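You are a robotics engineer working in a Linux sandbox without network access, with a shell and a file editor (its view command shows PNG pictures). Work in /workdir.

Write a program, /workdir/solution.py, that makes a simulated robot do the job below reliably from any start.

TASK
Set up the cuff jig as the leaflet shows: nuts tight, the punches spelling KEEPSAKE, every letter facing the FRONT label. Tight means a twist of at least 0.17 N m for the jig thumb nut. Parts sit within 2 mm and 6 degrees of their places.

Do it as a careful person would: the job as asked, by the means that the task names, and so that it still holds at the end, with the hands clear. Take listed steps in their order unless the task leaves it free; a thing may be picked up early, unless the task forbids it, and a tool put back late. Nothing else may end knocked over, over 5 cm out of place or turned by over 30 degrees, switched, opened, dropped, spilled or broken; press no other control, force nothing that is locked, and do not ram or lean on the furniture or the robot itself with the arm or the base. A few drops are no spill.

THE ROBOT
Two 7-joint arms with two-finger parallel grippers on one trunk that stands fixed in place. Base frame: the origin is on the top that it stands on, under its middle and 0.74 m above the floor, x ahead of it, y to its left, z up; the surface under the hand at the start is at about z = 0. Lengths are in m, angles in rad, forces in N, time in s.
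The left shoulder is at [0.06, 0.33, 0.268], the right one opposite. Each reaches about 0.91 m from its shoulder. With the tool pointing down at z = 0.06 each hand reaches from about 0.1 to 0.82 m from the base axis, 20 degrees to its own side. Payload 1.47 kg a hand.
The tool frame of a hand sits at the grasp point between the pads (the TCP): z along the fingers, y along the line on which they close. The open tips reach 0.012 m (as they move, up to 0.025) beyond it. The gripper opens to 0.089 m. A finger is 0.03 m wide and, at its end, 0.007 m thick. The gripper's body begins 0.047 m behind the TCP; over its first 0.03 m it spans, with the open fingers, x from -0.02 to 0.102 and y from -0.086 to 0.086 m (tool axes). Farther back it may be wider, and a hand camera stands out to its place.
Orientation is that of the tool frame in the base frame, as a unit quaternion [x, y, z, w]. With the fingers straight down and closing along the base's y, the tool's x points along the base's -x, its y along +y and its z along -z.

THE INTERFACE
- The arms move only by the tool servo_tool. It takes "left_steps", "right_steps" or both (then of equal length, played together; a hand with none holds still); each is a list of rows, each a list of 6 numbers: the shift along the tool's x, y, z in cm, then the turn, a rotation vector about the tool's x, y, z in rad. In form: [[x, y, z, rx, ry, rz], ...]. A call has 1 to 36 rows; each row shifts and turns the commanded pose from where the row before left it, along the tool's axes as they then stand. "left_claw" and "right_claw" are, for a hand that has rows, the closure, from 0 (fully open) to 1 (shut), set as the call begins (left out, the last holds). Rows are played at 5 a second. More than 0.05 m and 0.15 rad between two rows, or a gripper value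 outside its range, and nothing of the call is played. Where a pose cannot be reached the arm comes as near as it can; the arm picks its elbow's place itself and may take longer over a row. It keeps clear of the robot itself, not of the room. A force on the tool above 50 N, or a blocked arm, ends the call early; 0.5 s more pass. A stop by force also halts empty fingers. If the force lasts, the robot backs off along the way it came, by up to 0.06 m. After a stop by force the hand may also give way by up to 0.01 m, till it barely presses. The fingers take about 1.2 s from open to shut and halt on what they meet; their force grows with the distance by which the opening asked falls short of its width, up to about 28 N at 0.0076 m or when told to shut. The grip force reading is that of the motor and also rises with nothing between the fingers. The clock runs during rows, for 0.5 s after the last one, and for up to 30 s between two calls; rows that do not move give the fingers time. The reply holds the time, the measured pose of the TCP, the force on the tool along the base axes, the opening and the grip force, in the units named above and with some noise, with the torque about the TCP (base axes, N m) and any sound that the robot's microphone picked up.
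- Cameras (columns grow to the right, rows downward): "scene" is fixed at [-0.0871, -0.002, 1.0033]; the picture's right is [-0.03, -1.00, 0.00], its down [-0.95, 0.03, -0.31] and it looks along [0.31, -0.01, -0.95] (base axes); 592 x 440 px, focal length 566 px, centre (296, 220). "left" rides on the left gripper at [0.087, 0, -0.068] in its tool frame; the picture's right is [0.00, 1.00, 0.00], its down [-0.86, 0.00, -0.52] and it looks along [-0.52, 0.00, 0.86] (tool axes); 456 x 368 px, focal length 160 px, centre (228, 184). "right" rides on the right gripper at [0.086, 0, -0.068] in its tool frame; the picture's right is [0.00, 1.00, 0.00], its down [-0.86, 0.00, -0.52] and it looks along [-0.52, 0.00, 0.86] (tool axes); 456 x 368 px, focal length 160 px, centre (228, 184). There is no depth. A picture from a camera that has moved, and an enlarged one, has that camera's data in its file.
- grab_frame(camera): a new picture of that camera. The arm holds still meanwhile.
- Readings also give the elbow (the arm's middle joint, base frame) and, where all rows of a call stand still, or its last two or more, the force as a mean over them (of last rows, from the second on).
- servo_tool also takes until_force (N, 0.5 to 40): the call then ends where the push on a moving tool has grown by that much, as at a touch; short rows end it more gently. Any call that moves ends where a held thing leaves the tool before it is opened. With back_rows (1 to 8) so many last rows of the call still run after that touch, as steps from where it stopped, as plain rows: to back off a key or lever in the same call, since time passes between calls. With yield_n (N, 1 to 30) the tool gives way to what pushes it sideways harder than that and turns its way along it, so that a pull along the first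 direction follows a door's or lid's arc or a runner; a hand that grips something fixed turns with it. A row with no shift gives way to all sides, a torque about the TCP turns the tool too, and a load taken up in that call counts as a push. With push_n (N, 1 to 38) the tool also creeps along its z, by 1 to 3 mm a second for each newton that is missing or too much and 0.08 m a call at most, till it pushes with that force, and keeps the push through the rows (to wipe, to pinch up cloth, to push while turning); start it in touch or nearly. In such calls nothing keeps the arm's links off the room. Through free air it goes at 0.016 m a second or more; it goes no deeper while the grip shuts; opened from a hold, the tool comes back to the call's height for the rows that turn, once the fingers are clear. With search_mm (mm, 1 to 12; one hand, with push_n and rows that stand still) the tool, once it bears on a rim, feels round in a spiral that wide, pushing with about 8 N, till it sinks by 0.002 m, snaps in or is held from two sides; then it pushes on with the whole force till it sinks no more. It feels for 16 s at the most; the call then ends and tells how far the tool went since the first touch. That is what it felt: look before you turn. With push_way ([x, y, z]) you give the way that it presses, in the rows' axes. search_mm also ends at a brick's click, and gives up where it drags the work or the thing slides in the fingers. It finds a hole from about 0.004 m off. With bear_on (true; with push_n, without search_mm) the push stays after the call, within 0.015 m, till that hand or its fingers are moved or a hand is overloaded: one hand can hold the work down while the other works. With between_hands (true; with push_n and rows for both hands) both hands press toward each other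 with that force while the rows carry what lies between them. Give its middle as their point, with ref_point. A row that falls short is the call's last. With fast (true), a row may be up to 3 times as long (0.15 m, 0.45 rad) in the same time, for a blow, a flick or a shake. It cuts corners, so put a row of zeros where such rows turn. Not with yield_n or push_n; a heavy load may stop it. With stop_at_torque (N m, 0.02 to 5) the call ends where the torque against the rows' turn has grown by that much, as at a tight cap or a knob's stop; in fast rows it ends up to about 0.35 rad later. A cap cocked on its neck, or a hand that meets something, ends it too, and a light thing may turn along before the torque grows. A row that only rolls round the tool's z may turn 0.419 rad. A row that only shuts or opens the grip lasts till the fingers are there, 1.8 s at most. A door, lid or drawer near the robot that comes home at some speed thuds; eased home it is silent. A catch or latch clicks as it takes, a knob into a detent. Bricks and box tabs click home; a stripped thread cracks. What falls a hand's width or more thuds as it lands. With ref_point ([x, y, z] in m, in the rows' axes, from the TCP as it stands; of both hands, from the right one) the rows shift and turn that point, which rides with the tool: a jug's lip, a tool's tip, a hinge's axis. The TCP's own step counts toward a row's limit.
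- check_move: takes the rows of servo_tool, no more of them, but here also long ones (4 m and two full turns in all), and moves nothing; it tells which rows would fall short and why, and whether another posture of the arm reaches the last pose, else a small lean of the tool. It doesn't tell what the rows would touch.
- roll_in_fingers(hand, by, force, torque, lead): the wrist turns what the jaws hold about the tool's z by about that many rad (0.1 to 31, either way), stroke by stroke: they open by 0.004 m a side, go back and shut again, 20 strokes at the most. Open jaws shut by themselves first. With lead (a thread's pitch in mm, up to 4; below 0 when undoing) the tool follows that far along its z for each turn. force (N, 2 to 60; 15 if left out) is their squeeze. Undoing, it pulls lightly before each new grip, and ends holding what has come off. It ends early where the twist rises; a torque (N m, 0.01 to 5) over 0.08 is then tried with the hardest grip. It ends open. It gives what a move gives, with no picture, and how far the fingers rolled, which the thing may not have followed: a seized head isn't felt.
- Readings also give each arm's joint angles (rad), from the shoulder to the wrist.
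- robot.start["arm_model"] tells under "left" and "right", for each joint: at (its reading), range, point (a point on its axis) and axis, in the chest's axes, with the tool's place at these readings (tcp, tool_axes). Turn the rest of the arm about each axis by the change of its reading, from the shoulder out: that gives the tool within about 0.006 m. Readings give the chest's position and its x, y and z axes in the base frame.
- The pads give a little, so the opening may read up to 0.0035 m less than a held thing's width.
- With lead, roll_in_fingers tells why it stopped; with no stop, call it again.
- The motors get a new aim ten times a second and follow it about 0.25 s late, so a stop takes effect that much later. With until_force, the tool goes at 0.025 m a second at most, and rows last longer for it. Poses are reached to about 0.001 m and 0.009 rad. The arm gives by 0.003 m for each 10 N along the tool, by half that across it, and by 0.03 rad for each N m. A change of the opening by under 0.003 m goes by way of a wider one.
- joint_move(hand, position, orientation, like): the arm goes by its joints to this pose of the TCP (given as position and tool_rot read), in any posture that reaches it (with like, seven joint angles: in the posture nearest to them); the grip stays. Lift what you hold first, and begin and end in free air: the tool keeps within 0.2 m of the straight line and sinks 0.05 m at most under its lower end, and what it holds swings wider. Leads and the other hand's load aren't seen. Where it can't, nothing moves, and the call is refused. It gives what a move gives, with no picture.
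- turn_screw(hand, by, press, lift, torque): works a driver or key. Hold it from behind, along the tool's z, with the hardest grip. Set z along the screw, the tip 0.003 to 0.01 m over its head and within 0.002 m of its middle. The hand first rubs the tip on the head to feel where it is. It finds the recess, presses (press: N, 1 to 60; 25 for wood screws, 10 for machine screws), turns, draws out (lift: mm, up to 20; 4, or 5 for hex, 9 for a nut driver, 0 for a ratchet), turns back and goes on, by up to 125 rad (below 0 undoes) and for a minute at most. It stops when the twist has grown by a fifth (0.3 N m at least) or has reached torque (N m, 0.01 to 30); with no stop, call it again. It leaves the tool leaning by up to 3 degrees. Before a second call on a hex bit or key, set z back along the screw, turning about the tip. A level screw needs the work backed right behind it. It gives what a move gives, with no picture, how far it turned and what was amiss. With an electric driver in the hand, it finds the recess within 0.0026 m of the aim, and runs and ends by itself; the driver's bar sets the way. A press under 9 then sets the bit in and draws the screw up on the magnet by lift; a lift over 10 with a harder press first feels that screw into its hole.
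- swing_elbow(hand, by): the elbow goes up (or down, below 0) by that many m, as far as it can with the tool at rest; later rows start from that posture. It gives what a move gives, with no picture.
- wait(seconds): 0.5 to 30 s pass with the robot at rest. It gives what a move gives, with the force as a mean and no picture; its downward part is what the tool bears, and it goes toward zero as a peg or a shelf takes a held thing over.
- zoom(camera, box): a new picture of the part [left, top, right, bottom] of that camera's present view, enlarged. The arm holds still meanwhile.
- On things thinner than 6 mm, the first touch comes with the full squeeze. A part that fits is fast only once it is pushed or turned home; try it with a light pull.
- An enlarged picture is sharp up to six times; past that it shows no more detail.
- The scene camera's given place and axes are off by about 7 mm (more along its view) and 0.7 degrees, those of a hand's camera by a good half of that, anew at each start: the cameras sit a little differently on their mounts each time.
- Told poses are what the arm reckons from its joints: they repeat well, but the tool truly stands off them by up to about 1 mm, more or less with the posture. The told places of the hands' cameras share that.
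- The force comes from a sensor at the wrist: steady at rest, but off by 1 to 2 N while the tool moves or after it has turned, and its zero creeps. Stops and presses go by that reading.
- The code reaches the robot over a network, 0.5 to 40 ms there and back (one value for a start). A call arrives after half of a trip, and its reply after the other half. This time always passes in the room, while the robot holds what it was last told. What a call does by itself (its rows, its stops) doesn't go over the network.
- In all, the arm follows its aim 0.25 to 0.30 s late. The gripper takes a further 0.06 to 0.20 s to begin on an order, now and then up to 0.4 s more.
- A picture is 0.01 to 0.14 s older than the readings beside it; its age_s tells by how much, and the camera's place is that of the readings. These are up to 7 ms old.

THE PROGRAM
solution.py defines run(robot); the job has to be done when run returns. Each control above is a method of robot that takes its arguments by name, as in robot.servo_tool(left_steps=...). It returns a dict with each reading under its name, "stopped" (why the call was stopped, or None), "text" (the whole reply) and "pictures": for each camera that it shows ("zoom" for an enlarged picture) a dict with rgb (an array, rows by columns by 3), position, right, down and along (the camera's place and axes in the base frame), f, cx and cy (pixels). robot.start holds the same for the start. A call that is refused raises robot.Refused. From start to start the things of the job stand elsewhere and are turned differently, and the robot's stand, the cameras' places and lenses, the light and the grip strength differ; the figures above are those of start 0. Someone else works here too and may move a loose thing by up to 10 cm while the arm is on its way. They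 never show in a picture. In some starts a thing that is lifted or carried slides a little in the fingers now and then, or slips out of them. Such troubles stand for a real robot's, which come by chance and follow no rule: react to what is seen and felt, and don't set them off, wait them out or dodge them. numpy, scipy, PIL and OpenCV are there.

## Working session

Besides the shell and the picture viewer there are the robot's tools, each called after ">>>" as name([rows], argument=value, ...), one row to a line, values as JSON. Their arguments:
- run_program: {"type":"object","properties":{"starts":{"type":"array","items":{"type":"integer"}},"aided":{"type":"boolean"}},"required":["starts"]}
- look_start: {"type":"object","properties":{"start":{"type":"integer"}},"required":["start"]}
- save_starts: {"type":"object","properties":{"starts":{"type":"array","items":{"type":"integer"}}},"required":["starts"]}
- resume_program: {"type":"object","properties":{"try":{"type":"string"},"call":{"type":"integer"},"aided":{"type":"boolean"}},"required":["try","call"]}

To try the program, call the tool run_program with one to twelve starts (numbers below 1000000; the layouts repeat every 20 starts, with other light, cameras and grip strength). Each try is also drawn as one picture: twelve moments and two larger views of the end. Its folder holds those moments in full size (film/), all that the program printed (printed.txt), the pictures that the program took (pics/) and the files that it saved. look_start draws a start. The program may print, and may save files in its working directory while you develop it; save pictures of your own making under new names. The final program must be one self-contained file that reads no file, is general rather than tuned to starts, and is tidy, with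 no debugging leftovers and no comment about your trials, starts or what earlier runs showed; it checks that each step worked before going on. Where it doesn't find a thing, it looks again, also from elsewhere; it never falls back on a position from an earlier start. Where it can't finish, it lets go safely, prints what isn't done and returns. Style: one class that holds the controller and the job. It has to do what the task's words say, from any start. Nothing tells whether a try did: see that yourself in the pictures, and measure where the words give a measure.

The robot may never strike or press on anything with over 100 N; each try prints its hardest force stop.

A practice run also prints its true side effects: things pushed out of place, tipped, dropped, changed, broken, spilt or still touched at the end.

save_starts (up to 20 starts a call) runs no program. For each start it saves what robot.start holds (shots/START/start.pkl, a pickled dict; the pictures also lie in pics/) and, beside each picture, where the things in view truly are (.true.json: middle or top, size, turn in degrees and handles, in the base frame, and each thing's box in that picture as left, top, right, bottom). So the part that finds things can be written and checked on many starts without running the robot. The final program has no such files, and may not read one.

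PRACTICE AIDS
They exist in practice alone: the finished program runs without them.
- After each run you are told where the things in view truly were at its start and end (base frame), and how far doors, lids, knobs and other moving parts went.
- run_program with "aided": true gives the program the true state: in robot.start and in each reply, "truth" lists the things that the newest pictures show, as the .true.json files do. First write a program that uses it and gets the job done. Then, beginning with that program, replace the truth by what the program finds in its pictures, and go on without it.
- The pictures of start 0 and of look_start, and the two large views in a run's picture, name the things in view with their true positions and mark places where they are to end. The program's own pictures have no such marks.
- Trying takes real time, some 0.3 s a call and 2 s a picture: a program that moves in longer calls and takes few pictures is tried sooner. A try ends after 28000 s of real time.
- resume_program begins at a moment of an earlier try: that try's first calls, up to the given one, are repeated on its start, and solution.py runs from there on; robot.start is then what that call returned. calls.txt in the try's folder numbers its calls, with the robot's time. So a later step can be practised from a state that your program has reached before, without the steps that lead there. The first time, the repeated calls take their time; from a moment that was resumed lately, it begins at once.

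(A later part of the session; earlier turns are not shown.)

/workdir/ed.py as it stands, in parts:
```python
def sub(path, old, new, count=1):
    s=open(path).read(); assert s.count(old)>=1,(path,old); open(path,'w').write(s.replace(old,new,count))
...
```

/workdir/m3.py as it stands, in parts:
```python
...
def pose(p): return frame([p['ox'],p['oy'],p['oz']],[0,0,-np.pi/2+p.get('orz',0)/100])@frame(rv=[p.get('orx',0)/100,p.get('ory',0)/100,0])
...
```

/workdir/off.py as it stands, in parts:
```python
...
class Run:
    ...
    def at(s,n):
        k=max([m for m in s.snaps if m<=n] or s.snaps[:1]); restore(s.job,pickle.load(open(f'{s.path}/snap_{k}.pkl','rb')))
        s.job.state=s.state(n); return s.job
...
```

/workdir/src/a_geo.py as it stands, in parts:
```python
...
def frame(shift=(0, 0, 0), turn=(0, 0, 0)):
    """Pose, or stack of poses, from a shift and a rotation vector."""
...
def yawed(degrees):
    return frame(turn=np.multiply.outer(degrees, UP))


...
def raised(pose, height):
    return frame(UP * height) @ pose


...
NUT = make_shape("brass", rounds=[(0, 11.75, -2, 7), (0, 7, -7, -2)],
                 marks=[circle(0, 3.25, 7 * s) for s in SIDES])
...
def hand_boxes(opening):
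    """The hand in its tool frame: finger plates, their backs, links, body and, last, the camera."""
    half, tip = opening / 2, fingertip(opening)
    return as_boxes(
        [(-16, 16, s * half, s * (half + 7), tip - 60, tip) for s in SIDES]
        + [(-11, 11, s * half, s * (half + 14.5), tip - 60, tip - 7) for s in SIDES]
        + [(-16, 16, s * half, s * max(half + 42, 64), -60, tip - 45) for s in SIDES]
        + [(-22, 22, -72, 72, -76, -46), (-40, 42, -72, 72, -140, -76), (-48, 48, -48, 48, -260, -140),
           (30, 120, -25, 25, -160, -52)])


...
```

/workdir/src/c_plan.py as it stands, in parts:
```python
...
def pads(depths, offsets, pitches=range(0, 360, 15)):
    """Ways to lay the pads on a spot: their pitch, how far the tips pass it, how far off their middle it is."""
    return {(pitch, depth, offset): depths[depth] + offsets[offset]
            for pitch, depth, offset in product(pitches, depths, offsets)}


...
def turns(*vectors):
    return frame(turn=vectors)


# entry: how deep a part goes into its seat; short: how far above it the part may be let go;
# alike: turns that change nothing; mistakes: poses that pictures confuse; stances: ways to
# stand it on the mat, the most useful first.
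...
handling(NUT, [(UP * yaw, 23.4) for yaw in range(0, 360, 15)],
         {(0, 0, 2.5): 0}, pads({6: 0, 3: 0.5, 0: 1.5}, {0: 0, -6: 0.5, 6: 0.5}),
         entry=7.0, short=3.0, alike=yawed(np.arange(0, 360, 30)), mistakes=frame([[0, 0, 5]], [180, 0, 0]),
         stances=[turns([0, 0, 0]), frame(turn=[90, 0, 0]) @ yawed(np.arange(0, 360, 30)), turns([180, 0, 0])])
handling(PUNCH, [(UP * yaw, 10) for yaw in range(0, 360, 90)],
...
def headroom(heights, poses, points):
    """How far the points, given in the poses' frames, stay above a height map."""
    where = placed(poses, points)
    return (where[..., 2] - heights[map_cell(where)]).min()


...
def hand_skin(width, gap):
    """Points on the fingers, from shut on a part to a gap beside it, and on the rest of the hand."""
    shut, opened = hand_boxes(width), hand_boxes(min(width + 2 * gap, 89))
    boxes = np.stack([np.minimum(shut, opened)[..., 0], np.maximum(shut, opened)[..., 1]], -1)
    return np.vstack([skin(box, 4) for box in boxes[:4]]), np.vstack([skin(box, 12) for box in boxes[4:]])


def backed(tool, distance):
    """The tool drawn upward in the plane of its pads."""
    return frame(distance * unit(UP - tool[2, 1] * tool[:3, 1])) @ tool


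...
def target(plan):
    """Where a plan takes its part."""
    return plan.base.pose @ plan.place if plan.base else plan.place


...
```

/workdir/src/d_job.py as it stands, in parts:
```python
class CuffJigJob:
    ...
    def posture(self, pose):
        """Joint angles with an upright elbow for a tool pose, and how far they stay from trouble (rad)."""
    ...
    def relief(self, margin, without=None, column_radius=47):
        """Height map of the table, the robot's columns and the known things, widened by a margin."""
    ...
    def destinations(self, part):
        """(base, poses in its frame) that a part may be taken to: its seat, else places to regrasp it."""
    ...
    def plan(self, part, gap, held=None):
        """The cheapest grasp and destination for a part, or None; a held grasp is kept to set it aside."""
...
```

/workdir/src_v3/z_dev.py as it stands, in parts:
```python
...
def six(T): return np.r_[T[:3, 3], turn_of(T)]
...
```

```bash
cd /workdir && sed -n 807,1000p runs/023_start47/log.txt | grep -v "zoom$" | sed -E 's/ +/ /g; s/array//g; s/\[[0-9., ]+\] slid/slid/' | cut -c1-230 | awk 'NR<45 || NR>92'
```

```text
>> mount right nut call 552
 plan right nut -> ('grasp', ([ 10.6, 6.1, -20. , 3.9, -14.7, 29.8]), None, ([364. , -2. , 19.2, 80.9, -46.7, 46.7])) cpu 1.4
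 . 553 joint r t 1048.1 [352. 18.4 119.5 -73.7 -15.1 0.1] w 88.4 F [0.6, 0.1, -0.5] 
 . 554 servo r t 1049.7 [352. 18.4 119.6 -73.6 -15.1 0.1] w 32.8 F [0.6, 0.4, -0.5] 
 . 555 servo r t 1052.5 [351.9 18.3 66.5 -73.6 -15.1 0.1] w 32.8 F [-0.2, -0.7, 0.0] 
 track right nut -> [355.6 6.1 14.2 66.8 167.1 -0. ] [0.95] ERR [ 0.6 -0.9 -0.8] tilt 180/180.0 cpu 0.0
 . 557 servo r t 1053.6 [351.5 18.3 57.8 -73.6 -14.9 -0.3] w 32.8 F [0.0, 0.3, -0.1] 
 settle -> None [-0.6 0.4 -0.4 0. 0.4 -0.1] cpu 0.0
 . 558 servo r t 1055.7 [352.6 18. 35.7 -73.6 -15.1 -0. ] w 32.8 F [0.0, -0.1, 0.8] T [0.0, 0.05, 0.0] q [0.951, 0.375, 0.0, 2.14, -0.288, 0.812, -0.688] stopped in row 6 (right hand): the force on the tool changed by as much as w
 . 559 servo r t 1057.5 [352.5 18.1 36.2 -73.6 -15.1 -0. ] w 23.2 F [-0.3, 0.1, 1.9] 
 pick right nut -> True cpu 0.1
 . 560 servo r t 1058.3 [352.3 17.5 43.2 -73.6 -15.1 -0. ] w 23.2 F [0.0, 0.4, -0.4] 
 . 561 servo r t 1066.1 [364.1 19.3 123.4 89.8 74.9 -0.2] w 23.2 F [0.1, 0.1, -1.2] 
 . 562 servo r t 1069.7 [364. 20.1 51.9 90.2 74.9 0.2] w 23.2 F [0.1, -0.1, -0.1] 
 carry right nut -> None cpu 0.1
 sight right nut -> [2] slid [-0.5 -0. 0.3 -0. -0.4 0. ] ERR [ 0. -0.5 -0.9] tilt 90/90.5 cpu 0.7
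 . 564 servo r t 1071.9 [364.4 19.6 40.6 90.9 75.3 0.9] w 23.2 F [-0.9, 0.2, 1.5] T [0.17, -0.01, 0.11] q [1.368, 1.426, -0.6, 0.778, -0.115, 2.154, 2.424] stopped in row 3 (right hand): the force on the tool changed by as much as
 . 565 servo r t 1072.7 [364.7 19.3 43.3 90.5 75.4 0.5] w 23.2 F [0.1, 0.0, -0.4] 
 settle -> None [ 0.7 -0.4 5.4 -0. 0.1 0. ] cpu 0.0
 sight right nut -> [2] slid [-0.1 -0. -0.2 -0. -0. 0. ] ERR [ 0.7 -0. 0.1] tilt 90/89.6 cpu 0.7
 . 567 servo r t 1074.7 [364.5 18.9 40.3 90.3 75.1 0.2] w 23.2 F [-0.1, 0.1, -0.2] T [0.01, 0.0, 0.02] q [1.374, 1.417, -0.6, 0.799, -0.113, 2.142, 2.429] stopped in row 2 (right hand): the force on the tool changed by as much as 
 . 568 servo r t 1075.5 [364.1 19.1 43.8 90.1 75.1 -0.1] w 23.2 F [-0.2, 0.1, -0.3] 
 settle -> None [ 0.1 -0.2 6.3 -0. -0. 0.2] cpu 0.0
 sight right nut -> [2] slid [-0.1 -0. -0.2 0. -0.1 -0. ] ERR [ 0.2 -0.2 0.5] tilt 90/90.0 cpu 0.8
 . 570 servo r t 1077.5 [364.5 19.5 40.3 90.2 74.9 0.2] w 23.2 F [-0.3, 0.6, 0.2] T [0.03, 0.0, 0.03] q [1.375, 1.414, -0.6, 0.805, -0.113, 2.136, 2.429] stopped in row 2 (right hand): the force on the tool changed by as much as w
 . 571 servo r t 1078.3 [364.1 19.3 43.4 90.1 75.2 -0.1] w 23.2 F [-0.2, 0.1, -0.2] 
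 settle -> None [ 0.1 0. 5.9 -0.1 -0. 0.1] cpu 0.0
 sight right nut -> [2] slid [-0.1 -0. -0.2 -0. -0. 0. ] ERR [ 0.1 -0. 0.2] tilt 90/89.8 cpu 0.8
 . 573 servo r t 1080.3 [364.2 18.9 40.1 90.3 75. 0.1] w 23.2 F [-0.4, -0.8, 0.5] T [0.09, -0.04, 0.05] q [1.375, 1.414, -0.599, 0.805, -0.113, 2.138, 2.429] stopped in row 2 (right hand): the force on the tool changed by as much 
 . 574 servo r t 1081.1 [364.1 19.3 43. 90.7 75.2 0.6] w 23.2 F [-0.2, 0.0, -0.5] 
 settle -> None [ 0.1 0. 5.5 -0.2 0.2 0.1] cpu 0.0
 sight right nut -> [2] slid [-0.1 -0. -0.2 -0. -0. 0. ] ERR [ 0.1 -0. -0.2] tilt 90/89.8 cpu 0.9
 . 576 servo r t 1083.5 [364.4 20.4 39.3 88. 74.4 -1.8] w 23.2 F [-1.0, 0.1, 0.4] T [0.09, 0.04, 0.09] q [1.37, 1.417, -0.599, 0.791, -0.103, 2.14, 2.443] stopped in row 2 (right hand): the force on the tool changed by as much as 
 . 577 servo r t 1084.3 [364.1 19.6 42.3 87.7 74.7 -2. ] w 23.2 F [0.1, -0.3, -0.3] 
 settle -> None [ 0.1 0.3 4.8 0.3 -0.5 -0.4] cpu 0.0
 sight right nut -> [2] slid [-0.1 -0. -0.2 0. -0.1 -0. ] ERR [ 0.1 0.4 -0.1] tilt 90/90.4 cpu 0.9
 . 579 servo r t 1086.3 [363.5 19.9 40.1 90.3 75.1 0.2] w 23.2 F [-0.5, 0.5, 1.6] T [0.25, -0.05, 0.05] q [1.374, 1.419, -0.599, 0.794, -0.113, 2.143, 2.429] stopped in row 1 (right hand): the force on the tool changed by as much 
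 . 580 servo r t 1087.1 [363.4 19.1 43.2 90.3 75.1 0.2] w 23.2 F [-0.4, -0.1, -0.2] 
 settle -> None [-0.6 -0.2 5.7 0. 0. 0.1] cpu 0.0
 sight right nut -> [2] slid [-0.1 -0. -0.2 -0. -0.1 0. ] ERR [ 0.4 -0.2 -0.1] tilt 90/89.9 cpu 0.9
 . 582 servo r t 1089.3 [364.2 19.9 40.6 90.1 74.7 -0.1] w 23.2 F [0.3, 1.2, 1.4] T [0.15, 0.02, -0.04] q [1.375, 1.41, -0.599, 0.806, -0.113, 2.135, 2.431] stopped in row 2 (right hand): the force on the tool changed by as much a
 . 583 servo r t 1090.1 [363.8 19.3 43.1 90.3 75.2 0.1] w 23.2 F [-0.2, 0.2, -0.5] 
 settle -> None [-0.2 0. 5.6 -0.2 0. 0.2] cpu 0.0
 sight right nut -> [2] slid [-0.1 -0. -0.1 -0. -0. 0. ] ERR [-0.1 -0. -0.1] tilt 90/89.8 cpu 0.7
 put right nut -> None cpu 6.9
 . 619 servo r t 1131.4 [ 320.4 -302.5 173.1 90.3 75. 0.1] w 23.2 F [-0.2, -0.4, -0.4] 
 . 620 servo r t 1139.1 [ 320.7 -301.8 40.1 90.1 74.8 -0.1] w 23.2 F [0.2, 0.1, -0.3] T [0.02, 0.0, -0.03] q [1.543, 0.7, -0.702, 2.414, -0.428, 1.229, 2.672] stopped in row 36 (right hand): the force on the tool changed by as muc
 lay_down -> None cpu 0.1
 . 621 servo r t 1140.1 [ 321.5 -302.3 39.8 89.8 75. -0.2] w 32.4 F [-0.2, 0.1, 0.2] 
 . 622 servo r t 1141.3 [ 320.8 -303.2 75.1 90.1 74.8 -0.1] w 32.0 F [0.0, -0.2, -0.2] 
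 . 623 servo r t 1142.9 [ 320.7 -302.4 74.8 90.1 74.8 -0.1] w 88.4 F [0.2, -0.2, 0.2] 
>> locate jig call 623
 . 624 servo r t 1144.0 [ 320.7 -302.6 121.5 90.3 74.8 0.1] w 88.4 F [0.0, 0.0, 0.1] 
 . 625 joint r t 1146.0 [ 199.9 -119.7 142.4 116.5 0.1 0.4] w 88.4 F [0.3, -0.1, 0.8] 
 . 627 joint r t 1149.2 [ 199.7 -119.8 142.3 -123.6 -0.1 -0.1] w 88.4 F [0.4, 0.4, 0.5] 
 . 629 joint r t 1152.5 [ 199.7 -119.5 142. -3.7 -0.1 0.1] w 88.4 F [-0.3, -0.2, 1.4] 
 recognise jig -> [ 200.3 -119.5 7.5 -0. -0. -90.3] [0.67, 0.67] ERR [-0.7 0.5 -1. ] tilt 0/0.0 cpu 0.6
>> locate right nut call 630
 . 631 joint r t 1161.5 [ 320.1 -323.4 162.1 61.3 -0. -0. ] w 88.4 F [0.1, 0.1, 0.9] 
 . 633 joint r t 1164.7 [ 320.8 -323. 162.1 -178.7 -0. 0.1] w 88.4 F [0.3, 0.2, 0.3] 
 . 635 joint r t 1167.9 [ 320.8 -323.4 161.8 -58.3 0.1 0.2] w 88.4 F [-0.1, -0.1, 0.6] 
 recognise right nut -> [ 316.6 -321.4 18.7 69. -69.5 69. ] [0.91, 0.89, 0.88, 0.62, 0.6, 0.62] ERR [-0.4 -0.4 -0.3] tilt 90/90.0 cpu 0.3
>> review call 636
 . 637 servo r t 1170.2 [ 320.8 -323.4 161.8 -58.4 0.1 0.2] w 88.4 F [-0.1, 0.0, 0.5] 
>> locate jig call 637
 . 638 joint r t 1175.8 [ 199.9 -119.8 142.7 116.2 0.2 0. ] w 88.4 F [0.3, -0.1, 0.6] 
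 . 640 joint r t 1179.0 [ 200. -119.4 142.3 -123.8 0.1 0.1] w 88.4 F [0.4, -0.4, 0.3] 
 . 642 joint r t 1182.2 [ 200.2 -119.4 141.9 -3.6 0.1 0.2] w 88.4 F [-0.4, 0.2, 1.4] 
 recognise jig -> [ 200.2 -119.6 7.5 0. -0. -90.3] [0.7, 0.7] ERR [-0.8 0.4 -1. ] tilt 0/0.0 cpu 0.6
 . 644 joint r t 1191.4 [ 200.2 -119.7 178. 116.5 0.1 -0.2] w 88.4 F [0.2, -0.1, 0.2] 
 . 647 joint r t 1194.7 [ 200. -119.6 177.4 -123.5 -0. 0. ] w 88.4 F [0.4, 0.0, 0.4] 
 . 650 joint r t 1197.9 [ 199.8 -119.6 177.8 -3.7 -0. 0. ] w 88.4 F [-0.8, -0.1, 1.3] 
 recognise left nut -> [200.9 -27.5 74.6 0. -0. 86.9] [0.91, 0.5] ERR [-0.1 0.5 -0.4] tilt 0/0.0 cpu 0.1
 seated left nut -> True [ -0.1 0.3 0.2 0. 0. 177.2] cpu 0.0
 seated left nut -> True [ -0.1 0.3 0.2 0. 0. 177.2] cpu 0.0
 seated right nut -> False [109.2 117.4 -55.8 127.2 -0.2 127.2] cpu 0.0
>> mount right nut call 652
 plan right nut -> ('grasp', ([ 21.6, -0. , 14.9, -155.9, 0. , 90. ]), 'jig', ([92., 0., 67., 0., 0., 60.])) cpu 0.1
 . 653 joint r t 1200.7 [ 316.8 -336.3 123.5 -90.6 29.9 -0.1] w 88.4 F [0.3, 0.0, 0.7] 
 . 654 servo r t 1202.3 [ 316.6 -336.2 124.3 -90.6 29.7 -0.1] w 32.4 F [0.6, 0.0, 0.0] 
 . 655 servo r t 1205.1 [ 316.1 -336.6 71.4 -90.5 30.4 -0.2] w 32.4 F [0.0, -0.3, 0.2] 
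 track right nut -> [ 316.4 -321.3 18.7 68.9 -69.5 68.9] [0.87] ERR [-0.6 -0.3 -0.3] tilt 90/90.0 cpu 0.0
 . 657 servo r t 1206.2 [ 316.7 -336.7 64.8 -90.2 29.8 0.4] w 32.4 F [-0.1, -0.1, 0.2] 
 settle -> None [ 0.4 -0.5 0.6 -0.2 -0.4 0.1] cpu 0.0
 . 658 servo r t 1208.2 [ 316.1 -336. 40.2 -90.5 29.9 -0.4] w 32.4 F [-0.1, -0.2, -0.2] 
 . 659 servo r t 1210.0 [ 316. -336. 40.1 -90.7 29.9 -0.3] w 23.9 F [-0.3, -0.4, -0.1] 
 pick right nut -> True cpu 0.1
 . 660 servo r t 1211.0 [ 315.8 -336. 47.9 -90.7 29.9 -0.3] w 23.9 F [-0.1, -0.3, -0.5] 
 . 661 servo r t 1217.2 [ 218.4 -222.2 117.9 149.9 -60. -0. ] w 23.9 F [-0.7, 0.0, 0.3] 
 . 662 servo r t 1218.2 [ 218.5 -222.3 109.8 150. -60.1 -0.2] w 23.9 F [0.3, 0.0, -0.5] 
 carry right nut -> None cpu 0.0
 track jig -> [ 200.1 -119.6 7.4 0. 0. -90.4] [0.64] ERR [-0.9 0.4 -1.1] tilt 0/0.0 cpu 0.1
 sight right nut -> slid [-0.2 0. -0.3 -0. 0.1 0. ] ERR [-1. 0.5 0.2] tilt 0/0.1 cpu 0.8
 . 664 servo r t 1220.0 [ 217.4 -223.1 100.3 149.4 -60.1 -0.1] w 23.9 F [-0.1, 0.5, -0.2] 
 settle -> None [-0.5 -0.6 0.3 0. -0. -0.3] cpu 0.0
 track jig -> [ 200.1 -119.5 7.7 -0. -0. -90.4] [0.88] ERR [-0.9 0.5 -0.8] tilt 0/0.0 cpu 0.1
 sight right nut -> slid [-0.2 0. -0.2 -0. 0.2 0. ] ERR [-1. -0.2 0.7] tilt 0/0.1 cpu 0.6
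 . 666 servo r t 1221.5 [ 218.8 -221.8 100.3 150. -60.1 -0.2] w 23.9 F [-0.2, -0.3, -0.5] 
 . 667 servo r t 1222.3 [ 217.4 -222.7 100.2 150. -60.1 -0.2] w 23.9 F [0.0, 0.1, -0.5] 
 . 668 servo r t 1223.1 [ 218.3 -222.4 100.2 149.1 -60.5 0.3] w 23.9 F [0.1, 0.2, -0.4] 
 . 669 servo r t 1224.0 [ 218.1 -221.9 100.7 150. -60.1 -0.2] w 23.9 F [-0.2, -0.4, -0.3] 
 settle -> None [ 0.1 0.4 0.3 0. -0.2 0.2] cpu 0.0
 . 670 servo r t 1226.4 [ 217.9 -222.1 89.7 149.8 -59.9 -0.1] w 23.9 F [0.6, -0.1, -0.2] T [0.05, 0.07, 0.04] q [-0.328, 0.119, 0.339, 2.588, 0.442, 1.421, 0.253] stopped in row 9 (right hand): the force on the tool changed by as 
 lower [ 218. -222.3 89.4 -138.9 37.7 80.5] -> 0.34007142796291134 cpu 0.0
 put right nut -> [ 199.5 -211.5 74.8 -0. -0. -30.4] cpu 1.5
 . 671 servo r t 1227.6 [ 217.9 -222.1 89.7 149. -59.8 0.8] w 32.0 F [0.5, 0.0, -0.1] 
 . 672 servo r t 1228.8 [ 217.7 -221.6 125. 149.1 -59.7 0.8] w 32.0 F [0.6, 0.2, -0.1] 
 . 673 servo r t 1230.6 [ 217.7 -221.6 124.9 149.1 -59.8 0.7] w 88.7 F [0.5, 0.2, -0.1] 
>> locate jig call 673
```

```bash
cd /workdir && cat off.py mkres.py src/z_dev.py build.sh ed.py
```

```text
import pickle,glob,time,sys,os,zlib,re
exec(''.join(open('/workdir/src/'+f).read() for f in ('a_geo.py','b_vis.py','c_plan.py','d_job.py')))
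exec(''.join(open('/workdir/dv.py').readlines()[2:]))
from rp import recs
_z=open('/workdir/src/z_dev.py').read()
exec(_z[_z.index('def snapshot'):_z.index('for _n in')])
class Run:
        s.path=path; s.R=recs(path); s.job=CuffJigJob(Record(start=s.R[0][2]))
        s.snaps=sorted(int(re.findall(r'snap_(\d+)',f)[0]) for f in glob.glob(path+'/snap_*.pkl'))
        if s.snaps: s.at(s.snaps[-1])
    def at(s,n):
        k=max([m for m in s.snaps if m<=n] or s.snaps[:1]); restore(s.job,pickle.load(open(f'{s.path}/snap_{k}.pkl','rb')))
        s.job.state=s.state(n); return s.job
    def state(s,n):
        while s.R[n][0]=='zoom' or isinstance(s.R[n][2],str): n-=1
        return s.R[n][2]
    def shot(s,n):
        name,kw,out=s.R[n]; j=s.job; h=kw['camera']; p=out['pictures']['zoom']
        t=make_shot(p,frame(j.offsets[h])@j.tool_behind(p),j.mounts[h],1000*s.state(n)[h+'_gripper_width'],j.grey); t.truth=out.get('truth'); t.n=n; return t
    def shots(s,a,b): return [s.shot(n) for n in range(a,b+1) if s.R[n][0]=='zoom']
def P(*v): return frame(v[:3],v[3:])
import sys,base64,os
run,n,code=sys.argv[1:4]
b=base64.b64encode(open(f'runs/{run}/snap_{n}.pkl','rb').read())
open('src/s_res.py','w').write(f"import base64\ndef P(*v): return frame(v[:3], v[3:])\ndef scenario(job):\n    restore(job, pickle.loads(base64.b64decode({b!r})))\n"+''.join('    '+l+'\n' for l in code.split('\n')))
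os.system('./build.sh dev src/s_res.py')


# ================= development harness =================
import pickle, time, traceback, zlib
np.set_printoptions(precision=1, suppress=True, linewidth=200)
LOG = None
def six(T): return np.r_[T[:3, 3], turn_of(T)]
def ypr(T):
    return np.r_[T[:3, 3], Rotation.from_matrix((T @ frame(turn=[0, 180, 0]))[:3, :3]).as_euler('ZYX', degrees=True)]
def log(*a):
    print(*a, file=LOG, flush=True)
class Recorder:
    def __init__(s, robot):
        s.r, s.start, s.Refused, s.n, s.truth = robot, robot.start, robot.Refused, 0, []
        s.f = open('rec.pkl', 'wb'); pickle.dump(robot.start, s.f)
    def __getattr__(s, name):
        def call(**kw):
            s.n += 1
            try: out = getattr(s.r, name)(**kw)
            except s.Refused as e:
                pickle.dump((name, kw, str(e)), s.f); log('   ', s.n, name, 'REFUSED', e, np.round(kw.get('position', 0), 3).tolist()); raise
            pickle.dump((name, kw, out), s.f); s.f.flush()
            if name != 'zoom':
                h = kw.get('hand') or [k for k in kw if k.endswith('_steps')][0][:-6]
                T = frame(1000 * np.array(out[h + '_position']), Rotation.from_quat(out[h + '_tool_rot']).as_rotvec(degrees=True))
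                extra = {k: v for k, v in out.items() if k[:4] not in ('left', 'righ', 'ches', 'text', 'trut', 'pict', 'stop', 't')}
                log('     .', s.n, name[:5], h[0], 't', out['t'], ypr(T), 'w', round(1000 * out[h + '_gripper_width'], 1), 'F', out[h + '_force'], *(['T', out[h + '_torque'], 'q', out[h + '_joint angles']] if name[:4] == 'roll' or out['stopped'] else []), out['stopped'] or '', {k: v for k, v in extra.items() if k[:4] != 'head'} or '', 'SEARCH' if 'search_mm' in kw else '')
            else: s.truth = out.get('truth') or []; log('     .', s.n, 'zoom')
            return out
        return call
NAMES = dict(steel='cuff jig', copper='copper cuff blank', blue='blue guide bar', brass='jig thumb nut', dark='cuff punch', wood='')
def err(job, shape, pose):
    c = [t for t in job.robot.truth if t['name'] == NAMES[shape.colour]]
    if not c or pose is None: return ''
    t = min(c, key=lambda t: norm(np.array(t['centre']) * 1000 - pose[:3, 3]))
    return 'ERR %s tilt %s/%.1f' % (pose[:3, 3] - np.array(t['centre']) * 1000 + UP * 33.5 * (shape is JIG), t['tilt'], np.degrees(np.arccos(min(1, pose[2, 2]))))
_fit = fit
QS = []
def fit(*a, **k):
    out = _fit(*a, **k); QS.append(round(float(out[1]), 2)); return out
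_ce, _rp = chamfer_evidence, read_punch
def chamfer_evidence(*a):
    out = _ce(*a); QS.insert(0, ('chamfer', float(out))); return out
def read_punch(*a):
    out = _rp(*a); QS.insert(0, out[0]); return out
def show(v):
    if isinstance(v, np.ndarray): return six(v) if v.shape == (4, 4) else v if v.size < 8 else '..'
    if isinstance(v, Record): return v.name if hasattr(v, 'name') else ('grasp', six(v.grasp), v.base and v.base.name, six(v.place)) if hasattr(v, 'grasp') else '.'
    if isinstance(v, (list, tuple)): return '[%d]' % len(v)
    return v
def hook(name):
    f = getattr(CuffJigJob, name)
    def g(self, *a, **k):
        big = name in ('mount', 'tighten', 'survey', 'locate', 'review')
        if name in ('mount', 'tighten'): pickle.dump(snapshot(self), open('snap_%d.pkl' % self.robot.n, 'wb'))
        if big: log('>>', name, *[show(v) for v in a[:1]], 'call', self.robot.n)
        del QS[:]; t = time.process_time()
        old = a[1].grasp if name == 'sight' else None
        out = f(self, *a, **k)
        more = ''
        if name in ('recognise', 'track'): more = err(self, a[0].shape, out)
        if name == 'sight': more = 'slid %s %s' % (six(inv(old) @ a[1].grasp @ inv(old)) * 0 + np.r_[inv(out[0])[:3, 3] - inv(old)[:3, 3], turn_of(inv(out[0]) @ old)], err(self, a[0].shape, self.tool @ inv(out[0])))
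        if name == 'calibrate': more = '%s %s' % (self.mounts[self.hand][:3, 3] - MOUNT[:3, 3], err(self, JIG, self.jig.pose))
        if name == 'read_rack': more = [p.letter for p in self.punches if p.pose is not None]
        if name == 'seated': more = six(inv(a[0].base.pose @ a[0].seat) @ a[0].pose)
        if name == 'settle': more = np.r_[self.tool[:3, 3] - a[0][:3, 3], turn_of(self.tool @ inv(a[0]))]
        if not big: log('  ', name, *[show(v) for v in a[:1] if name != 'settle'], '->', show(out), QS[:14] or '', more, 'cpu %.1f' % (time.process_time() - t))
        del QS[:]
        return out
    g.__name__ = name
    setattr(CuffJigJob, name, g)
def snapshot(job):
    return dict(hand=job.hand, mounts=job.mounts, grey=job.grey, floor=job.floor, offsets=job.offsets,
                maps=zlib.compress(pickle.dumps((np.uint16(job.ground.round()), np.uint8(job.room > 0)))),
                things=[(t.pose, t.mounted, t.tight) for t in [job.jig, job.rack, *job.parts]])
def restore(job, s):
    job.hand, job.mounts, job.grey, job.floor, job.offsets = s['hand'], s['mounts'], s['grey'], s['floor'], s['offsets']
    g, r = pickle.loads(zlib.decompress(s['maps'])); job.ground = np.float32(g); job.room = cv2.distanceTransform(r, cv2.DIST_L2, 3)
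    for t, v in zip([job.jig, job.rack, *job.parts], s['things']): t.pose, t.mounted, t.tight = v
for _n in 'mount tighten survey locate review recognise track sight calibrate read_rack seated glimpsed settle plan pick carry put lower screw find_front drag plan_drag lay_down'.split():
    if hasattr(CuffJigJob, _n): hook(_n)
def scenario(job):
    job.run()
def run(robot):
    global LOG
    LOG = open('log.txt', 'w')
    for h in ('left', 'right'):
        if h not in robot.start.setdefault('pictures', {}): robot.start['pictures'][h] = robot.grab_frame(camera=h)['pictures'][h]
    job = CuffJigJob(Recorder(robot))
    try: scenario(job)
    except Exception: log(traceback.format_exc()); print(traceback.format_exc()[-600:])
    log('END', job.state['t'], [(p.name, p.mounted) for p in job.parts if not p.mounted], [n.tight for n in job.nuts])
#!/bin/sh
# build.sh final | dev [scenario file]
cd /workdir
cat src/a_geo.py src/b_vis.py src/c_plan.py src/d_job.py > solution.py
[ "$1" = dev ] && cat src/z_dev.py $2 >> solution.py
python3 -c "import time;t=time.time();import solution;print('import ok',round(time.time()-t,1))"
def sub(path, old, new, count=1):
    s=open(path).read(); assert s.count(old)>=1,(path,old); open(path,'w').write(s.replace(old,new,count))
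def cut(path, a, b, new):
    s=open(path).read(); i=s.index(a); j=s.index(b,i) if b else len(s); open(path,'w').write(s[:i]+new+s[j:])
A,B,C,D,Z=['/workdir/src/'+f for f in ('a_geo.py','b_vis.py','c_plan.py','d_job.py','z_dev.py')]
```

```bash
cd /workdir && cp -r src src_v4 && python3 mkres.py 023_start47 552 'for pitch in (60, 66, 72, 78, 84, 90):
    g = downward([320, -300, 120], 90, pitch)
    log("travel", job.travel(g)); job.grip(24)
    job.servo([downward([320, -300, 90], 90, pitch)], pace=10)
    job.servo([downward([320, -300, 10], 90, pitch)], pace=2.5, until_force=4)
    log("PITCH", pitch, job.tool[2, 3], job.state["right_force"], job.state["right_torque"])
    job.servo([raised(job.tool, 60)])'
```

```text
import ok 1.2
```

>>> resume_program(try="023_start47", call=552, aided=true)

```text
start 47: the program ran to its end; ended at 1096 s after 28 calls; force stops 0; side effects: none; picture: runs/024_start47/film.png
truly, at the start (base frame, m): copper cuff blank middle [0.335, -0.12, 0.021], turned -90.0 degrees; blue guide bar middle [0.38, -0.408, 0.018], turned -2.0 degrees; cuff punch middle [0.26, 0.113, 0.047], turned -90.0 degrees; cuff punch middle [0.2, 0.147, 0.047], turned -90.0 degrees; cuff punch middle [0.26, 0.045, 0.047], turned -90.0 degrees; cuff punch middle [0.2, 0.079, 0.047], turned -90.0 degrees; cuff punch middle [0.26, 0.147, 0.047], turned -90.0 degrees; cuff punch middle [0.2, 0.113, 0.047], turned -90.0 degrees; cuff punch middle [0.2, 0.045, 0.047], turned -90.0 degrees; cuff punch middle [0.26, 0.079, 0.047], turned -90.0 degrees; jig thumb nut middle [0.245, -0.257, 0.015], turned -178.0 degrees; jig thumb nut middle [0.235, -0.355, 0.015], turned -90.0 degrees; cuff jig leaflet middle [0.544, -0.13,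 0.133], turned -92.0 degrees; grey work board middle [0.275, -0.12, 0.015], turned -90.0 degrees; cuff jig middle [0.2, -0.12, 0.042], turned -90.0 degrees
truly, at the end (base frame, m): copper cuff blank middle [0.201, -0.12, 0.036], turned -90.0 degrees; blue guide bar middle [0.201, -0.119, 0.052], turned -90.0 degrees; cuff punch middle [0.26, 0.113, 0.047], turned -90.0 degrees; cuff punch middle [0.2, 0.147, 0.047], turned -90.0 degrees; cuff punch middle [0.26, 0.045, 0.047], turned -90.0 degrees; cuff punch middle [0.2, 0.079, 0.047], turned -90.0 degrees; cuff punch middle [0.26, 0.147, 0.047], turned -90.0 degrees; cuff punch middle [0.2, 0.113, 0.047], turned -90.0 degrees; cuff punch middle [0.2, 0.045, 0.047], turned -90.0 degrees; cuff punch middle [0.26, 0.079, 0.047], turned -90.0 degrees; jig thumb nut middle [0.201, -0.028, 0.075], turned 39.0 degrees; jig thumb nut middle [0.355, 0.007, 0.015], turned 111.0 degrees; cuff jig middle [0.2, -0.12, 0.042], turned -90.0 degrees; grey work board middle [0.275, -0.12, 0.015], turned -90.0 degrees; cuff jig leaflet middle [0.544, -0.13, 0.133], turned -92.0 degrees; purple cloth middle [0.277, -0.573, 0.0], its own corners [[0.149, -0.443, 0.001], [0.145, -0.692, 0.001], [0.397, -0.699, 0.001], [0.401, -0.45, 0.002]], 100% lying open
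solution.py:851: UserWarning: Gimbal lock detected. Setting third angle to zero since it is not possible to uniquely determine all angles.
  self.state = self.robot.servo_tool(**{self.hand + "_steps": rows[first:first + 36]}, **guards)
```

```bash
cd /workdir && grep -E "PITCH|travel" runs/024_start47/log.txt; ls runs/024_start47/film
```

```text
travel True
PITCH 60 33.6 [0.2, 0.1, 1.1] [0.06, 0.01, -0.05]
travel True
PITCH 66 31.9 [-0.4, 0.3, 0.8] [0.0, -0.04, 0.05]
travel False
PITCH 72 35.6 [-0.1, 0.5, 0.1] [-0.02, 0.01, 0.01]
travel False
PITCH 78 44.3 [-0.6, 0.0, 0.6] [0.05, -0.03, 0.07]
travel False
PITCH 84 54.4 [0.0, 0.2, -0.1] [-0.01, -0.01, 0.0]
travel False
PITCH 90 63.1 [0.1, -0.1, -0.1] [-0.01, -0.02, -0.02]
00_0s.png
01_42s.png
02_87s.png
03_114s.png
04_171s.png
05_245s.png
06_354s.png
07_500s.png
08_688s.png
09_815s.png
10_970s.png
11_1096s.png
```

View /workdir/runs/024_start47/film.png

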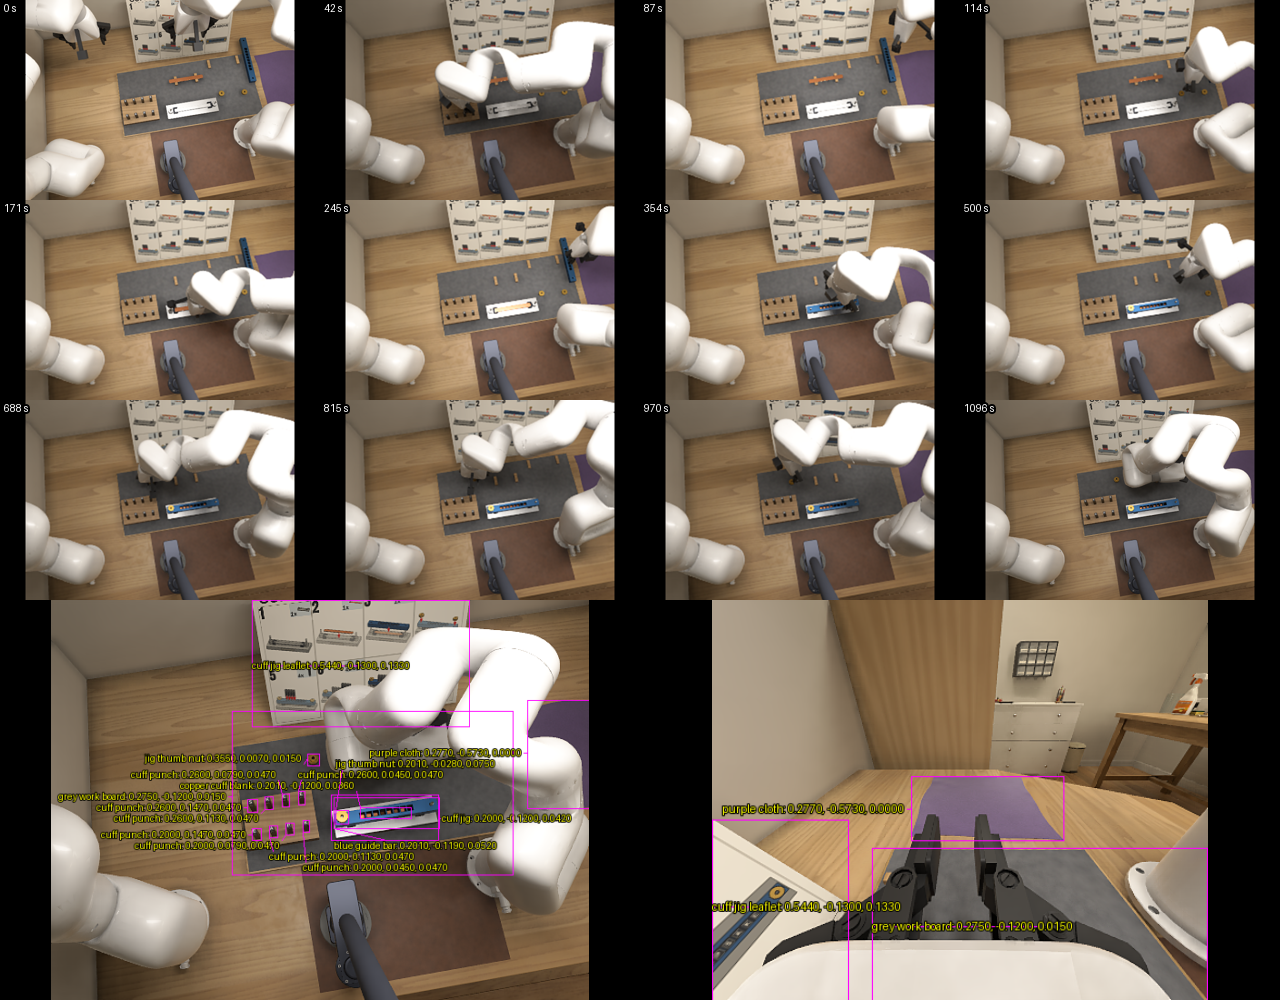

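```bash
cd /workdir && python3 - <<'E'
from ed import *
sub(A,"(-40, 42, -72, 72, -140, -76)","(-55, 42, -72, 72, -140, -76)")
sub(C,"""pads({6: 0, 3: 0.5, 0: 1.5}, {0: 0, -6: 0.5, 6: 0.5}),""","""pads({6: 0, 3: 0.5, 0: 1.5}, {0: 0, -6: 0.5, 6: 0.5, -10: 1.5, 10: 1.5}),""")
sub(C,"""         stances=[turns([0, 0, 0]), frame(turn=[90, 0, 0]) @ yawed(np.arange(0, 360, 30)), turns([180, 0, 0])])""",
"""         stances=[turns([0, 0, 0]), np.vstack([ON_RIM, raised(ON_RIM, 7)]), turns([180, 0, 0])])""")
sub(C,"""    return frame(turn=vectors)

""","""    return frame(turn=vectors)


ON_RIM = frame(turn=[90, 0, 0]) @ yawed(np.arange(0, 360, 30))
""")
E
sed -n 22,36p src/c_plan.py
cat > t8.py <<'E'
from off import *
r=Run('runs/023_start47')
for n in (235,287,318,359,392,422,453,486,519,552,652):
    j=r.at(n); t=time.time(); p=j.plan(j.nuts[1],4.5)
    tl=lambda T: np.degrees(np.arccos(-T[2,2]))
    print(n, six(j.nuts[1].pose), 'grasp',six(p.grasp), p.base and p.base.name, six(p.place), 'tilts %.0f %.0f'%(tl(j.nuts[1].pose@p.grasp), tl(target(p)@p.grasp)), '%.1fs'%(time.time()-t))
E
python3 t8.py
```

```text
def turns(*vectors):
    return frame(turn=vectors)


ON_RIM = frame(turn=[90, 0, 0]) @ yawed(np.arange(0, 360, 30))

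# entry: how deep a part goes into its seat; short: how far above it the part may be let go;
# alike: turns that change nothing; mistakes: poses that pictures confuse; stances: ways to
# stand it on the mat, the most useful first.
handling(BLANK, [(UP * yaw, 16) for yaw in (0, 180)],
         {(x, 0, 0): abs(x) / 20 for x in (0, -20, 20, -40, 40)},
         pads({7: 0, 4.5: 0.3}, {0: 0}) | pads({1: 3}, {-15: 0, 15: 0}, (150, 160, 200, 210)),
         entry=4.0, short=1.3, alike=yawed([0, 180]), mistakes=frame([[0, 0, -2], [0, 0, 2]]),
         stances=[turns([0, 0, 0])])
235 [ 234.84 -354.59   14.34    0.     -0.    163.5 ] grasp [ -5.47  -1.47  23.64 -21.55 163.69   2.84] jig [ 92.   0.  67.  -0.  -0. -90.] tilts 15 15 2.3s
287 [ 228.18 -370.67   14.05  -12.6  -179.56   -0.  ] grasp [ -6.44   0.   -21.54  23.49  -0.   178.46] None [348.    86.    14.47 127.28 127.28   0.  ] tilts 15 15 6.2s
318 [ 348.35   13.22   14.    -38.33 -175.87   -0.  ] grasp [  0.     0.   -19.39   0.     0.   -30.  ] None [356.     6.    14.47 127.28 127.28   0.  ] tilts nan 0 4.4s
359 [ 348.78   29.78   14.34   -4.82 -179.94   -0.  ] grasp [ -4.28 -15.99 -18.61 -39.04  50.88  67.63] None [ 316.   -306.     26.21   29.58  110.4  -110.4 ] tilts 60 33 1.8s
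392 [ 347.68   78.66   13.98  -48.57 -173.32   -0.  ] grasp [-11.71 -11.71 -18.61 -23.51  56.77  40.73] None [ 316.   -306.     26.21   52.38   90.73  -90.73] tilts 60 33 1.3s
422 [ 347.88   70.51   14.08  -40.66 -175.35   -0.  ] grasp [   0.      0.    -19.39   -0.     -0.   -150.  ] None [ 356.      6.     14.47   68.88 -166.3    -0.  ] tilts 0 nan 3.8s
453 [ 356.18    6.12   14.05   28.23 -177.77    0.  ] grasp [ -3.62   6.28 -22.06  31.29 -18.07 116.78] None [364.    -2.    26.21  87.75  23.51 -23.51] tilts 30 60 2.2s
486 [ 348.02   70.26   14.11 -157.44  -87.25   -0.  ] grasp [-11.71  11.71 -18.61  23.51  56.77 -40.73] None [ 316.   -306.     26.21  -29.58  110.4   110.4 ] tilts 60 33 1.7s
519 [ 348.21   29.66   13.96   52.72 -172.11    0.  ] grasp [   0.      0.    -19.39   -0.     -0.   -150.  ] None [ 356.      6.     14.47   68.88 -166.3    -0.  ] tilts 0 nan 3.9s
552 [ 355.33    6.51   14.21  -66.81 -167.14   -0.  ] grasp [  3.62   6.28 -22.06  15.69 -27.18  58.57] None [364.    -2.    26.21  87.75 -23.51  23.51] tilts 30 60 1.9s
652 [ 316.63 -321.4    18.69   68.96  -69.49   68.96] grasp [  21.56   -0.     14.95 -155.88    0.     90.  ] jig [92.  0. 67.  0.  0. 60.] tilts 30 60 0.2s/workdir/t8.py:5: RuntimeWarning: invalid value encountered in arccos
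  tl=lambda T: np.degrees(np.arccos(-T[2,2]))
```

```bash
cd /workdir && cat > t8b.py <<'E'
from off import *
from collections import Counter
r=Run('runs/023_start47')
j=r.at(422); part=j.nuts[1]; gap=4.5
tight, easy, wide = j.relief(1, part), j.relief(3, part), j.relief(7, part, 76)
def why(tool,width):
    fingers, body = hand_skin(width, gap)
    way = np.array([backed(tool, d) for d in (0, 12, 30)])
    if headroom(tight, way, fingers) < -1.6: return 'finger %.0f'%headroom(tight, way, fingers)
    if headroom(wide, way, body) < 3: return 'body'
    if min(j.posture(tool)[1], j.posture(raised(tool, 80))[1])<.05: return 'posture'
    return 'ok'
tl=lambda T: np.degrees(np.arccos(-T[...,2,2].clip(-1,1)))
T=part.pose@NUT.grasps
c=Counter(); ok=[]
for i in np.flatnonzero((tl(T)>20)&(tl(T)<70)):
    w=why(T[i],23.4); c[(round(tl(T[i])),w.split()[0])]+=1
    if w=='ok': ok.append(i)
print(sorted(c.items()))
D=list(j.destinations(part)); goals=D[2][1]; print(len(goals), np.unique(goals[:,:3,3].round(),axis=0))
c=Counter()
for i in ok:
    TT=goals@NUT.grasps[i]
    for g in np.flatnonzero((tl(TT)<80)&(abs(TT[:,2,1])<.3)&(goals[:,2,3]>22)):
        c[(round(tl(T[i])),tuple(goals[g,:2,3]),why(TT[g],23.4))]+=1
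for k in sorted(c.items()): print(k)
E
python3 t8b.py | sed 's/np.float64//g'
```

```text
[((30, 'body'), 90), ((30, 'finger'), 576), ((30, 'ok'), 42), ((30, 'posture'), 12), ((45, 'body'), 43), ((45, 'finger'), 672), ((45, 'ok'), 3), ((45, 'posture'), 2), ((60, 'body'), 47), ((60, 'finger'), 672), ((60, 'posture'), 1)]
768 [[ 188. -306.   19.]
 [ 188. -306.   26.]
 [ 316. -306.   19.]
 [ 316. -306.   26.]
 [ 348.   78.   19.]
 [ 348.   78.   26.]
 [ 356.    6.   19.]
 [ 356.    6.   26.]]
((30, ((188.0), (-306.0)), 'body'), 50)
((30, ((188.0), (-306.0)), 'finger -10'), 112)
((30, ((188.0), (-306.0)), 'finger -3'), 56)
((30, ((188.0), (-306.0)), 'finger -5'), 168)
((30, ((188.0), (-306.0)), 'finger -9'), 112)
((30, ((188.0), (-306.0)), 'posture'), 6)
((30, ((316.0), (-306.0)), 'body'), 47)
((30, ((316.0), (-306.0)), 'finger -10'), 112)
((30, ((316.0), (-306.0)), 'finger -3'), 56)
((30, ((316.0), (-306.0)), 'finger -5'), 168)
((30, ((316.0), (-306.0)), 'finger -9'), 112)
((30, ((316.0), (-306.0)), 'posture'), 9)
((30, ((348.0), (78.0)), 'body'), 56)
((30, ((348.0), (78.0)), 'finger -10'), 112)
((30, ((348.0), (78.0)), 'finger -3'), 56)
((30, ((348.0), (78.0)), 'finger -5'), 168)
((30, ((348.0), (78.0)), 'finger -9'), 112)
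((30, ((356.0), (6.0)), 'body'), 53)
((30, ((356.0), (6.0)), 'finger -10'), 112)
((30, ((356.0), (6.0)), 'finger -3'), 56)
((30, ((356.0), (6.0)), 'finger -5'), 168)
((30, ((356.0), (6.0)), 'finger -9'), 112)
((30, ((356.0), (6.0)), 'posture'), 3)
((45, ((188.0), (-306.0)), 'body'), 16)
((45, ((188.0), (-306.0)), 'finger -5'), 16)
((45, ((316.0), (-306.0)), 'body'), 16)
((45, ((316.0), (-306.0)), 'finger -5'), 16)
((45, ((348.0), (78.0)), 'body'), 16)
((45, ((348.0), (78.0)), 'finger -5'), 16)
((45, ((356.0), (6.0)), 'body'), 16)
((45, ((356.0), (6.0)), 'finger -5'), 16)
```

```bash
cd /workdir && sed -i 's/-10: 1.5, 10: 1.5})/-11: 1.5, 11: 1.5})/' src/c_plan.py && python3 t8.py 2>/dev/null | cut -c1-220
```

```text
235 [ 234.84 -354.59   14.34    0.     -0.    163.5 ] grasp [ -5.47  -1.47  23.64 -21.55 163.69   2.84] jig [ 92.   0.  67.  -0.  -0. -90.] tilts 15 15 2.6s
287 [ 228.18 -370.67   14.05  -12.6  -179.56   -0.  ] grasp [ -6.44   0.   -21.54  23.49  -0.   178.46] None [348.    86.    14.47 127.28 127.28   0.  ] tilts 15 15 7.6s
318 [ 348.35   13.22   14.    -38.33 -175.87   -0.  ] grasp [  0.     0.   -19.39   0.     0.   -30.  ] None [356.     6.    14.47 127.28 127.28   0.  ] tilts nan 0 6.0s
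359 [ 348.78   29.78   14.34   -4.82 -179.94   -0.  ] grasp [ -4.16 -15.51 -19.47 -39.04  50.88  67.63] None [ 316.   -306.     26.21   29.58  110.4  -110.4 ] tilts 60 33 2.5s
392 [ 347.68   78.66   13.98  -48.57 -173.32   -0.  ] grasp [-11.35 -11.35 -19.47 -23.51  56.77  40.73] None [364.    -2.    26.21  52.38  90.73 -90.73] tilts 60 33 1.9s
422 [ 347.88   70.51   14.08  -40.66 -175.35   -0.  ] grasp [-11.35 -11.35 -19.47 -23.51  56.77  40.73] None [ 316.   -306.     26.21  -80.93   46.72   46.72] tilts 60 33 2.1s
453 [ 356.18    6.12   14.05   28.23 -177.77    0.  ] grasp [ -3.62   6.28 -22.06  31.29 -18.07 116.78] None [364.    -2.    26.21  87.75  23.51 -23.51] tilts 30 60 2.2s
486 [ 348.02   70.26   14.11 -157.44  -87.25   -0.  ] grasp [-11.35  11.35 -19.47  23.51  56.77 -40.73] None [ 316.   -306.     26.21   87.75   23.51  -23.51] tilts 60 33 2.0s
519 [ 348.21   29.66   13.96   52.72 -172.11    0.  ] grasp [   0.      0.    -19.39   -0.     -0.   -150.  ] None [ 356.      6.     14.47   68.88 -166.3    -0.  ] tilts 0 nan 4.4s
552 [ 355.33    6.51   14.21  -66.81 -167.14   -0.  ] grasp [  3.62   6.28 -22.06  15.69 -27.18  58.57] None [364.    -2.    26.21  87.75 -23.51  23.51] tilts 30 60 2.6s
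652 [ 316.63 -321.4    18.69   68.96  -69.49   68.96] grasp [  21.56   -0.     14.95 -155.88    0.     90.  ] jig [92.  0. 67.  0.  0. 60.] tilts 30 60 0.4s
```

```bash
cd /workdir && sed -i 's/r.at(422)/r.at(519)/' t8b.py && python3 t8b.py | sed 's/np.float64//g' | grep -v finger\ -
```

```text
[((30, 'body'), 83), ((30, 'finger'), 576), ((30, 'ok'), 46), ((30, 'posture'), 15), ((45, 'body'), 84), ((45, 'finger'), 624), ((45, 'ok'), 6), ((45, 'posture'), 6), ((60, 'body'), 90), ((60, 'finger'), 624), ((60, 'posture'), 6)]
768 [[ 188. -298.   19.]
 [ 188. -298.   26.]
 [ 316. -306.   19.]
 [ 316. -306.   26.]
 [ 348.   78.   19.]
 [ 348.   78.   26.]
 [ 356.    6.   19.]
 [ 356.    6.   26.]]
((30, ((188.0), (-298.0)), 'body'), 50)
((30, ((188.0), (-298.0)), 'posture'), 6)
((30, ((316.0), (-306.0)), 'body'), 47)
((30, ((316.0), (-306.0)), 'posture'), 9)
((30, ((348.0), (78.0)), 'body'), 56)
((30, ((356.0), (6.0)), 'body'), 53)
((30, ((356.0), (6.0)), 'posture'), 3)
((45, ((188.0), (-298.0)), 'body'), 8)
((45, ((316.0), (-306.0)), 'body'), 8)
((45, ((348.0), (78.0)), 'body'), 8)
((45, ((356.0), (6.0)), 'body'), 8)
```

```bash
cd /workdir && python3 mkres.py 023_start47 422 'while not job.nuts[1].mounted and job.robot.n < 300: job.mount(job.nuts[1])'
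```

```text
import ok 1.0
```

>>> resume_program(try="023_start47", call=422, aided=true)

```text
start 47: the program ran to its end; ended at 915 s after 67 calls; force stops 0; side effects: none; picture: runs/025_start47/film.png
truly, at the start (base frame, m): copper cuff blank middle [0.335, -0.12, 0.021], turned -90.0 degrees; blue guide bar middle [0.38, -0.408, 0.018], turned -2.0 degrees; cuff punch middle [0.26, 0.113, 0.047], turned -90.0 degrees; cuff punch middle [0.2, 0.147, 0.047], turned -90.0 degrees; cuff punch middle [0.26, 0.045, 0.047], turned -90.0 degrees; cuff punch middle [0.2, 0.079, 0.047], turned -90.0 degrees; cuff punch middle [0.26, 0.147, 0.047], turned -90.0 degrees; cuff punch middle [0.2, 0.113, 0.047], turned -90.0 degrees; cuff punch middle [0.2, 0.045, 0.047], turned -90.0 degrees; cuff punch middle [0.26, 0.079, 0.047], turned -90.0 degrees; jig thumb nut middle [0.245, -0.257, 0.015], turned -178.0 degrees; jig thumb nut middle [0.235, -0.355, 0.015], turned -90.0 degrees; cuff jig leaflet middle [0.544, -0.13, 0.133], turned -92.0 degrees; grey work board middle [0.275, -0.12, 0.015], turned -90.0 degrees; cuff jig middle [0.2, -0.12, 0.042], turned -90.0 degrees
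truly, at the end (base frame, m): copper cuff blank middle [0.201, -0.12, 0.036], turned -90.0 degrees; blue guide bar middle [0.201, -0.119, 0.052], turned -90.0 degrees; cuff punch middle [0.26, 0.113, 0.047], turned -90.0 degrees; cuff punch middle [0.2, 0.147, 0.047], turned -90.0 degrees; cuff punch middle [0.26, 0.045, 0.047], turned -90.0 degrees; cuff punch middle [0.2, 0.079, 0.047], turned -90.0 degrees; cuff punch middle [0.26, 0.147, 0.047], turned -90.0 degrees; cuff punch middle [0.2, 0.113, 0.047], turned -90.0 degrees; cuff punch middle [0.2, 0.045, 0.047], turned -90.0 degrees; cuff punch middle [0.26, 0.079, 0.047], turned -90.0 degrees; jig thumb nut middle [0.201, -0.028, 0.075], turned 39.0 degrees; jig thumb nut middle [0.2, -0.212, 0.075], turned 102.0 degrees; cuff jig middle [0.2, -0.12, 0.042], turned -90.0 degrees; grey work board middle [0.275, -0.12, 0.015], turned -90.0 degrees; cuff jig leaflet middle [0.544, -0.13, 0.133], turned -92.0 degrees; purple cloth middle [0.277, -0.573, 0.0], its own corners [[0.149, -0.443, 0.001], [0.145, -0.692, 0.001], [0.397, -0.699, 0.001], [0.401, -0.45, 0.002]], 100% lying open
```

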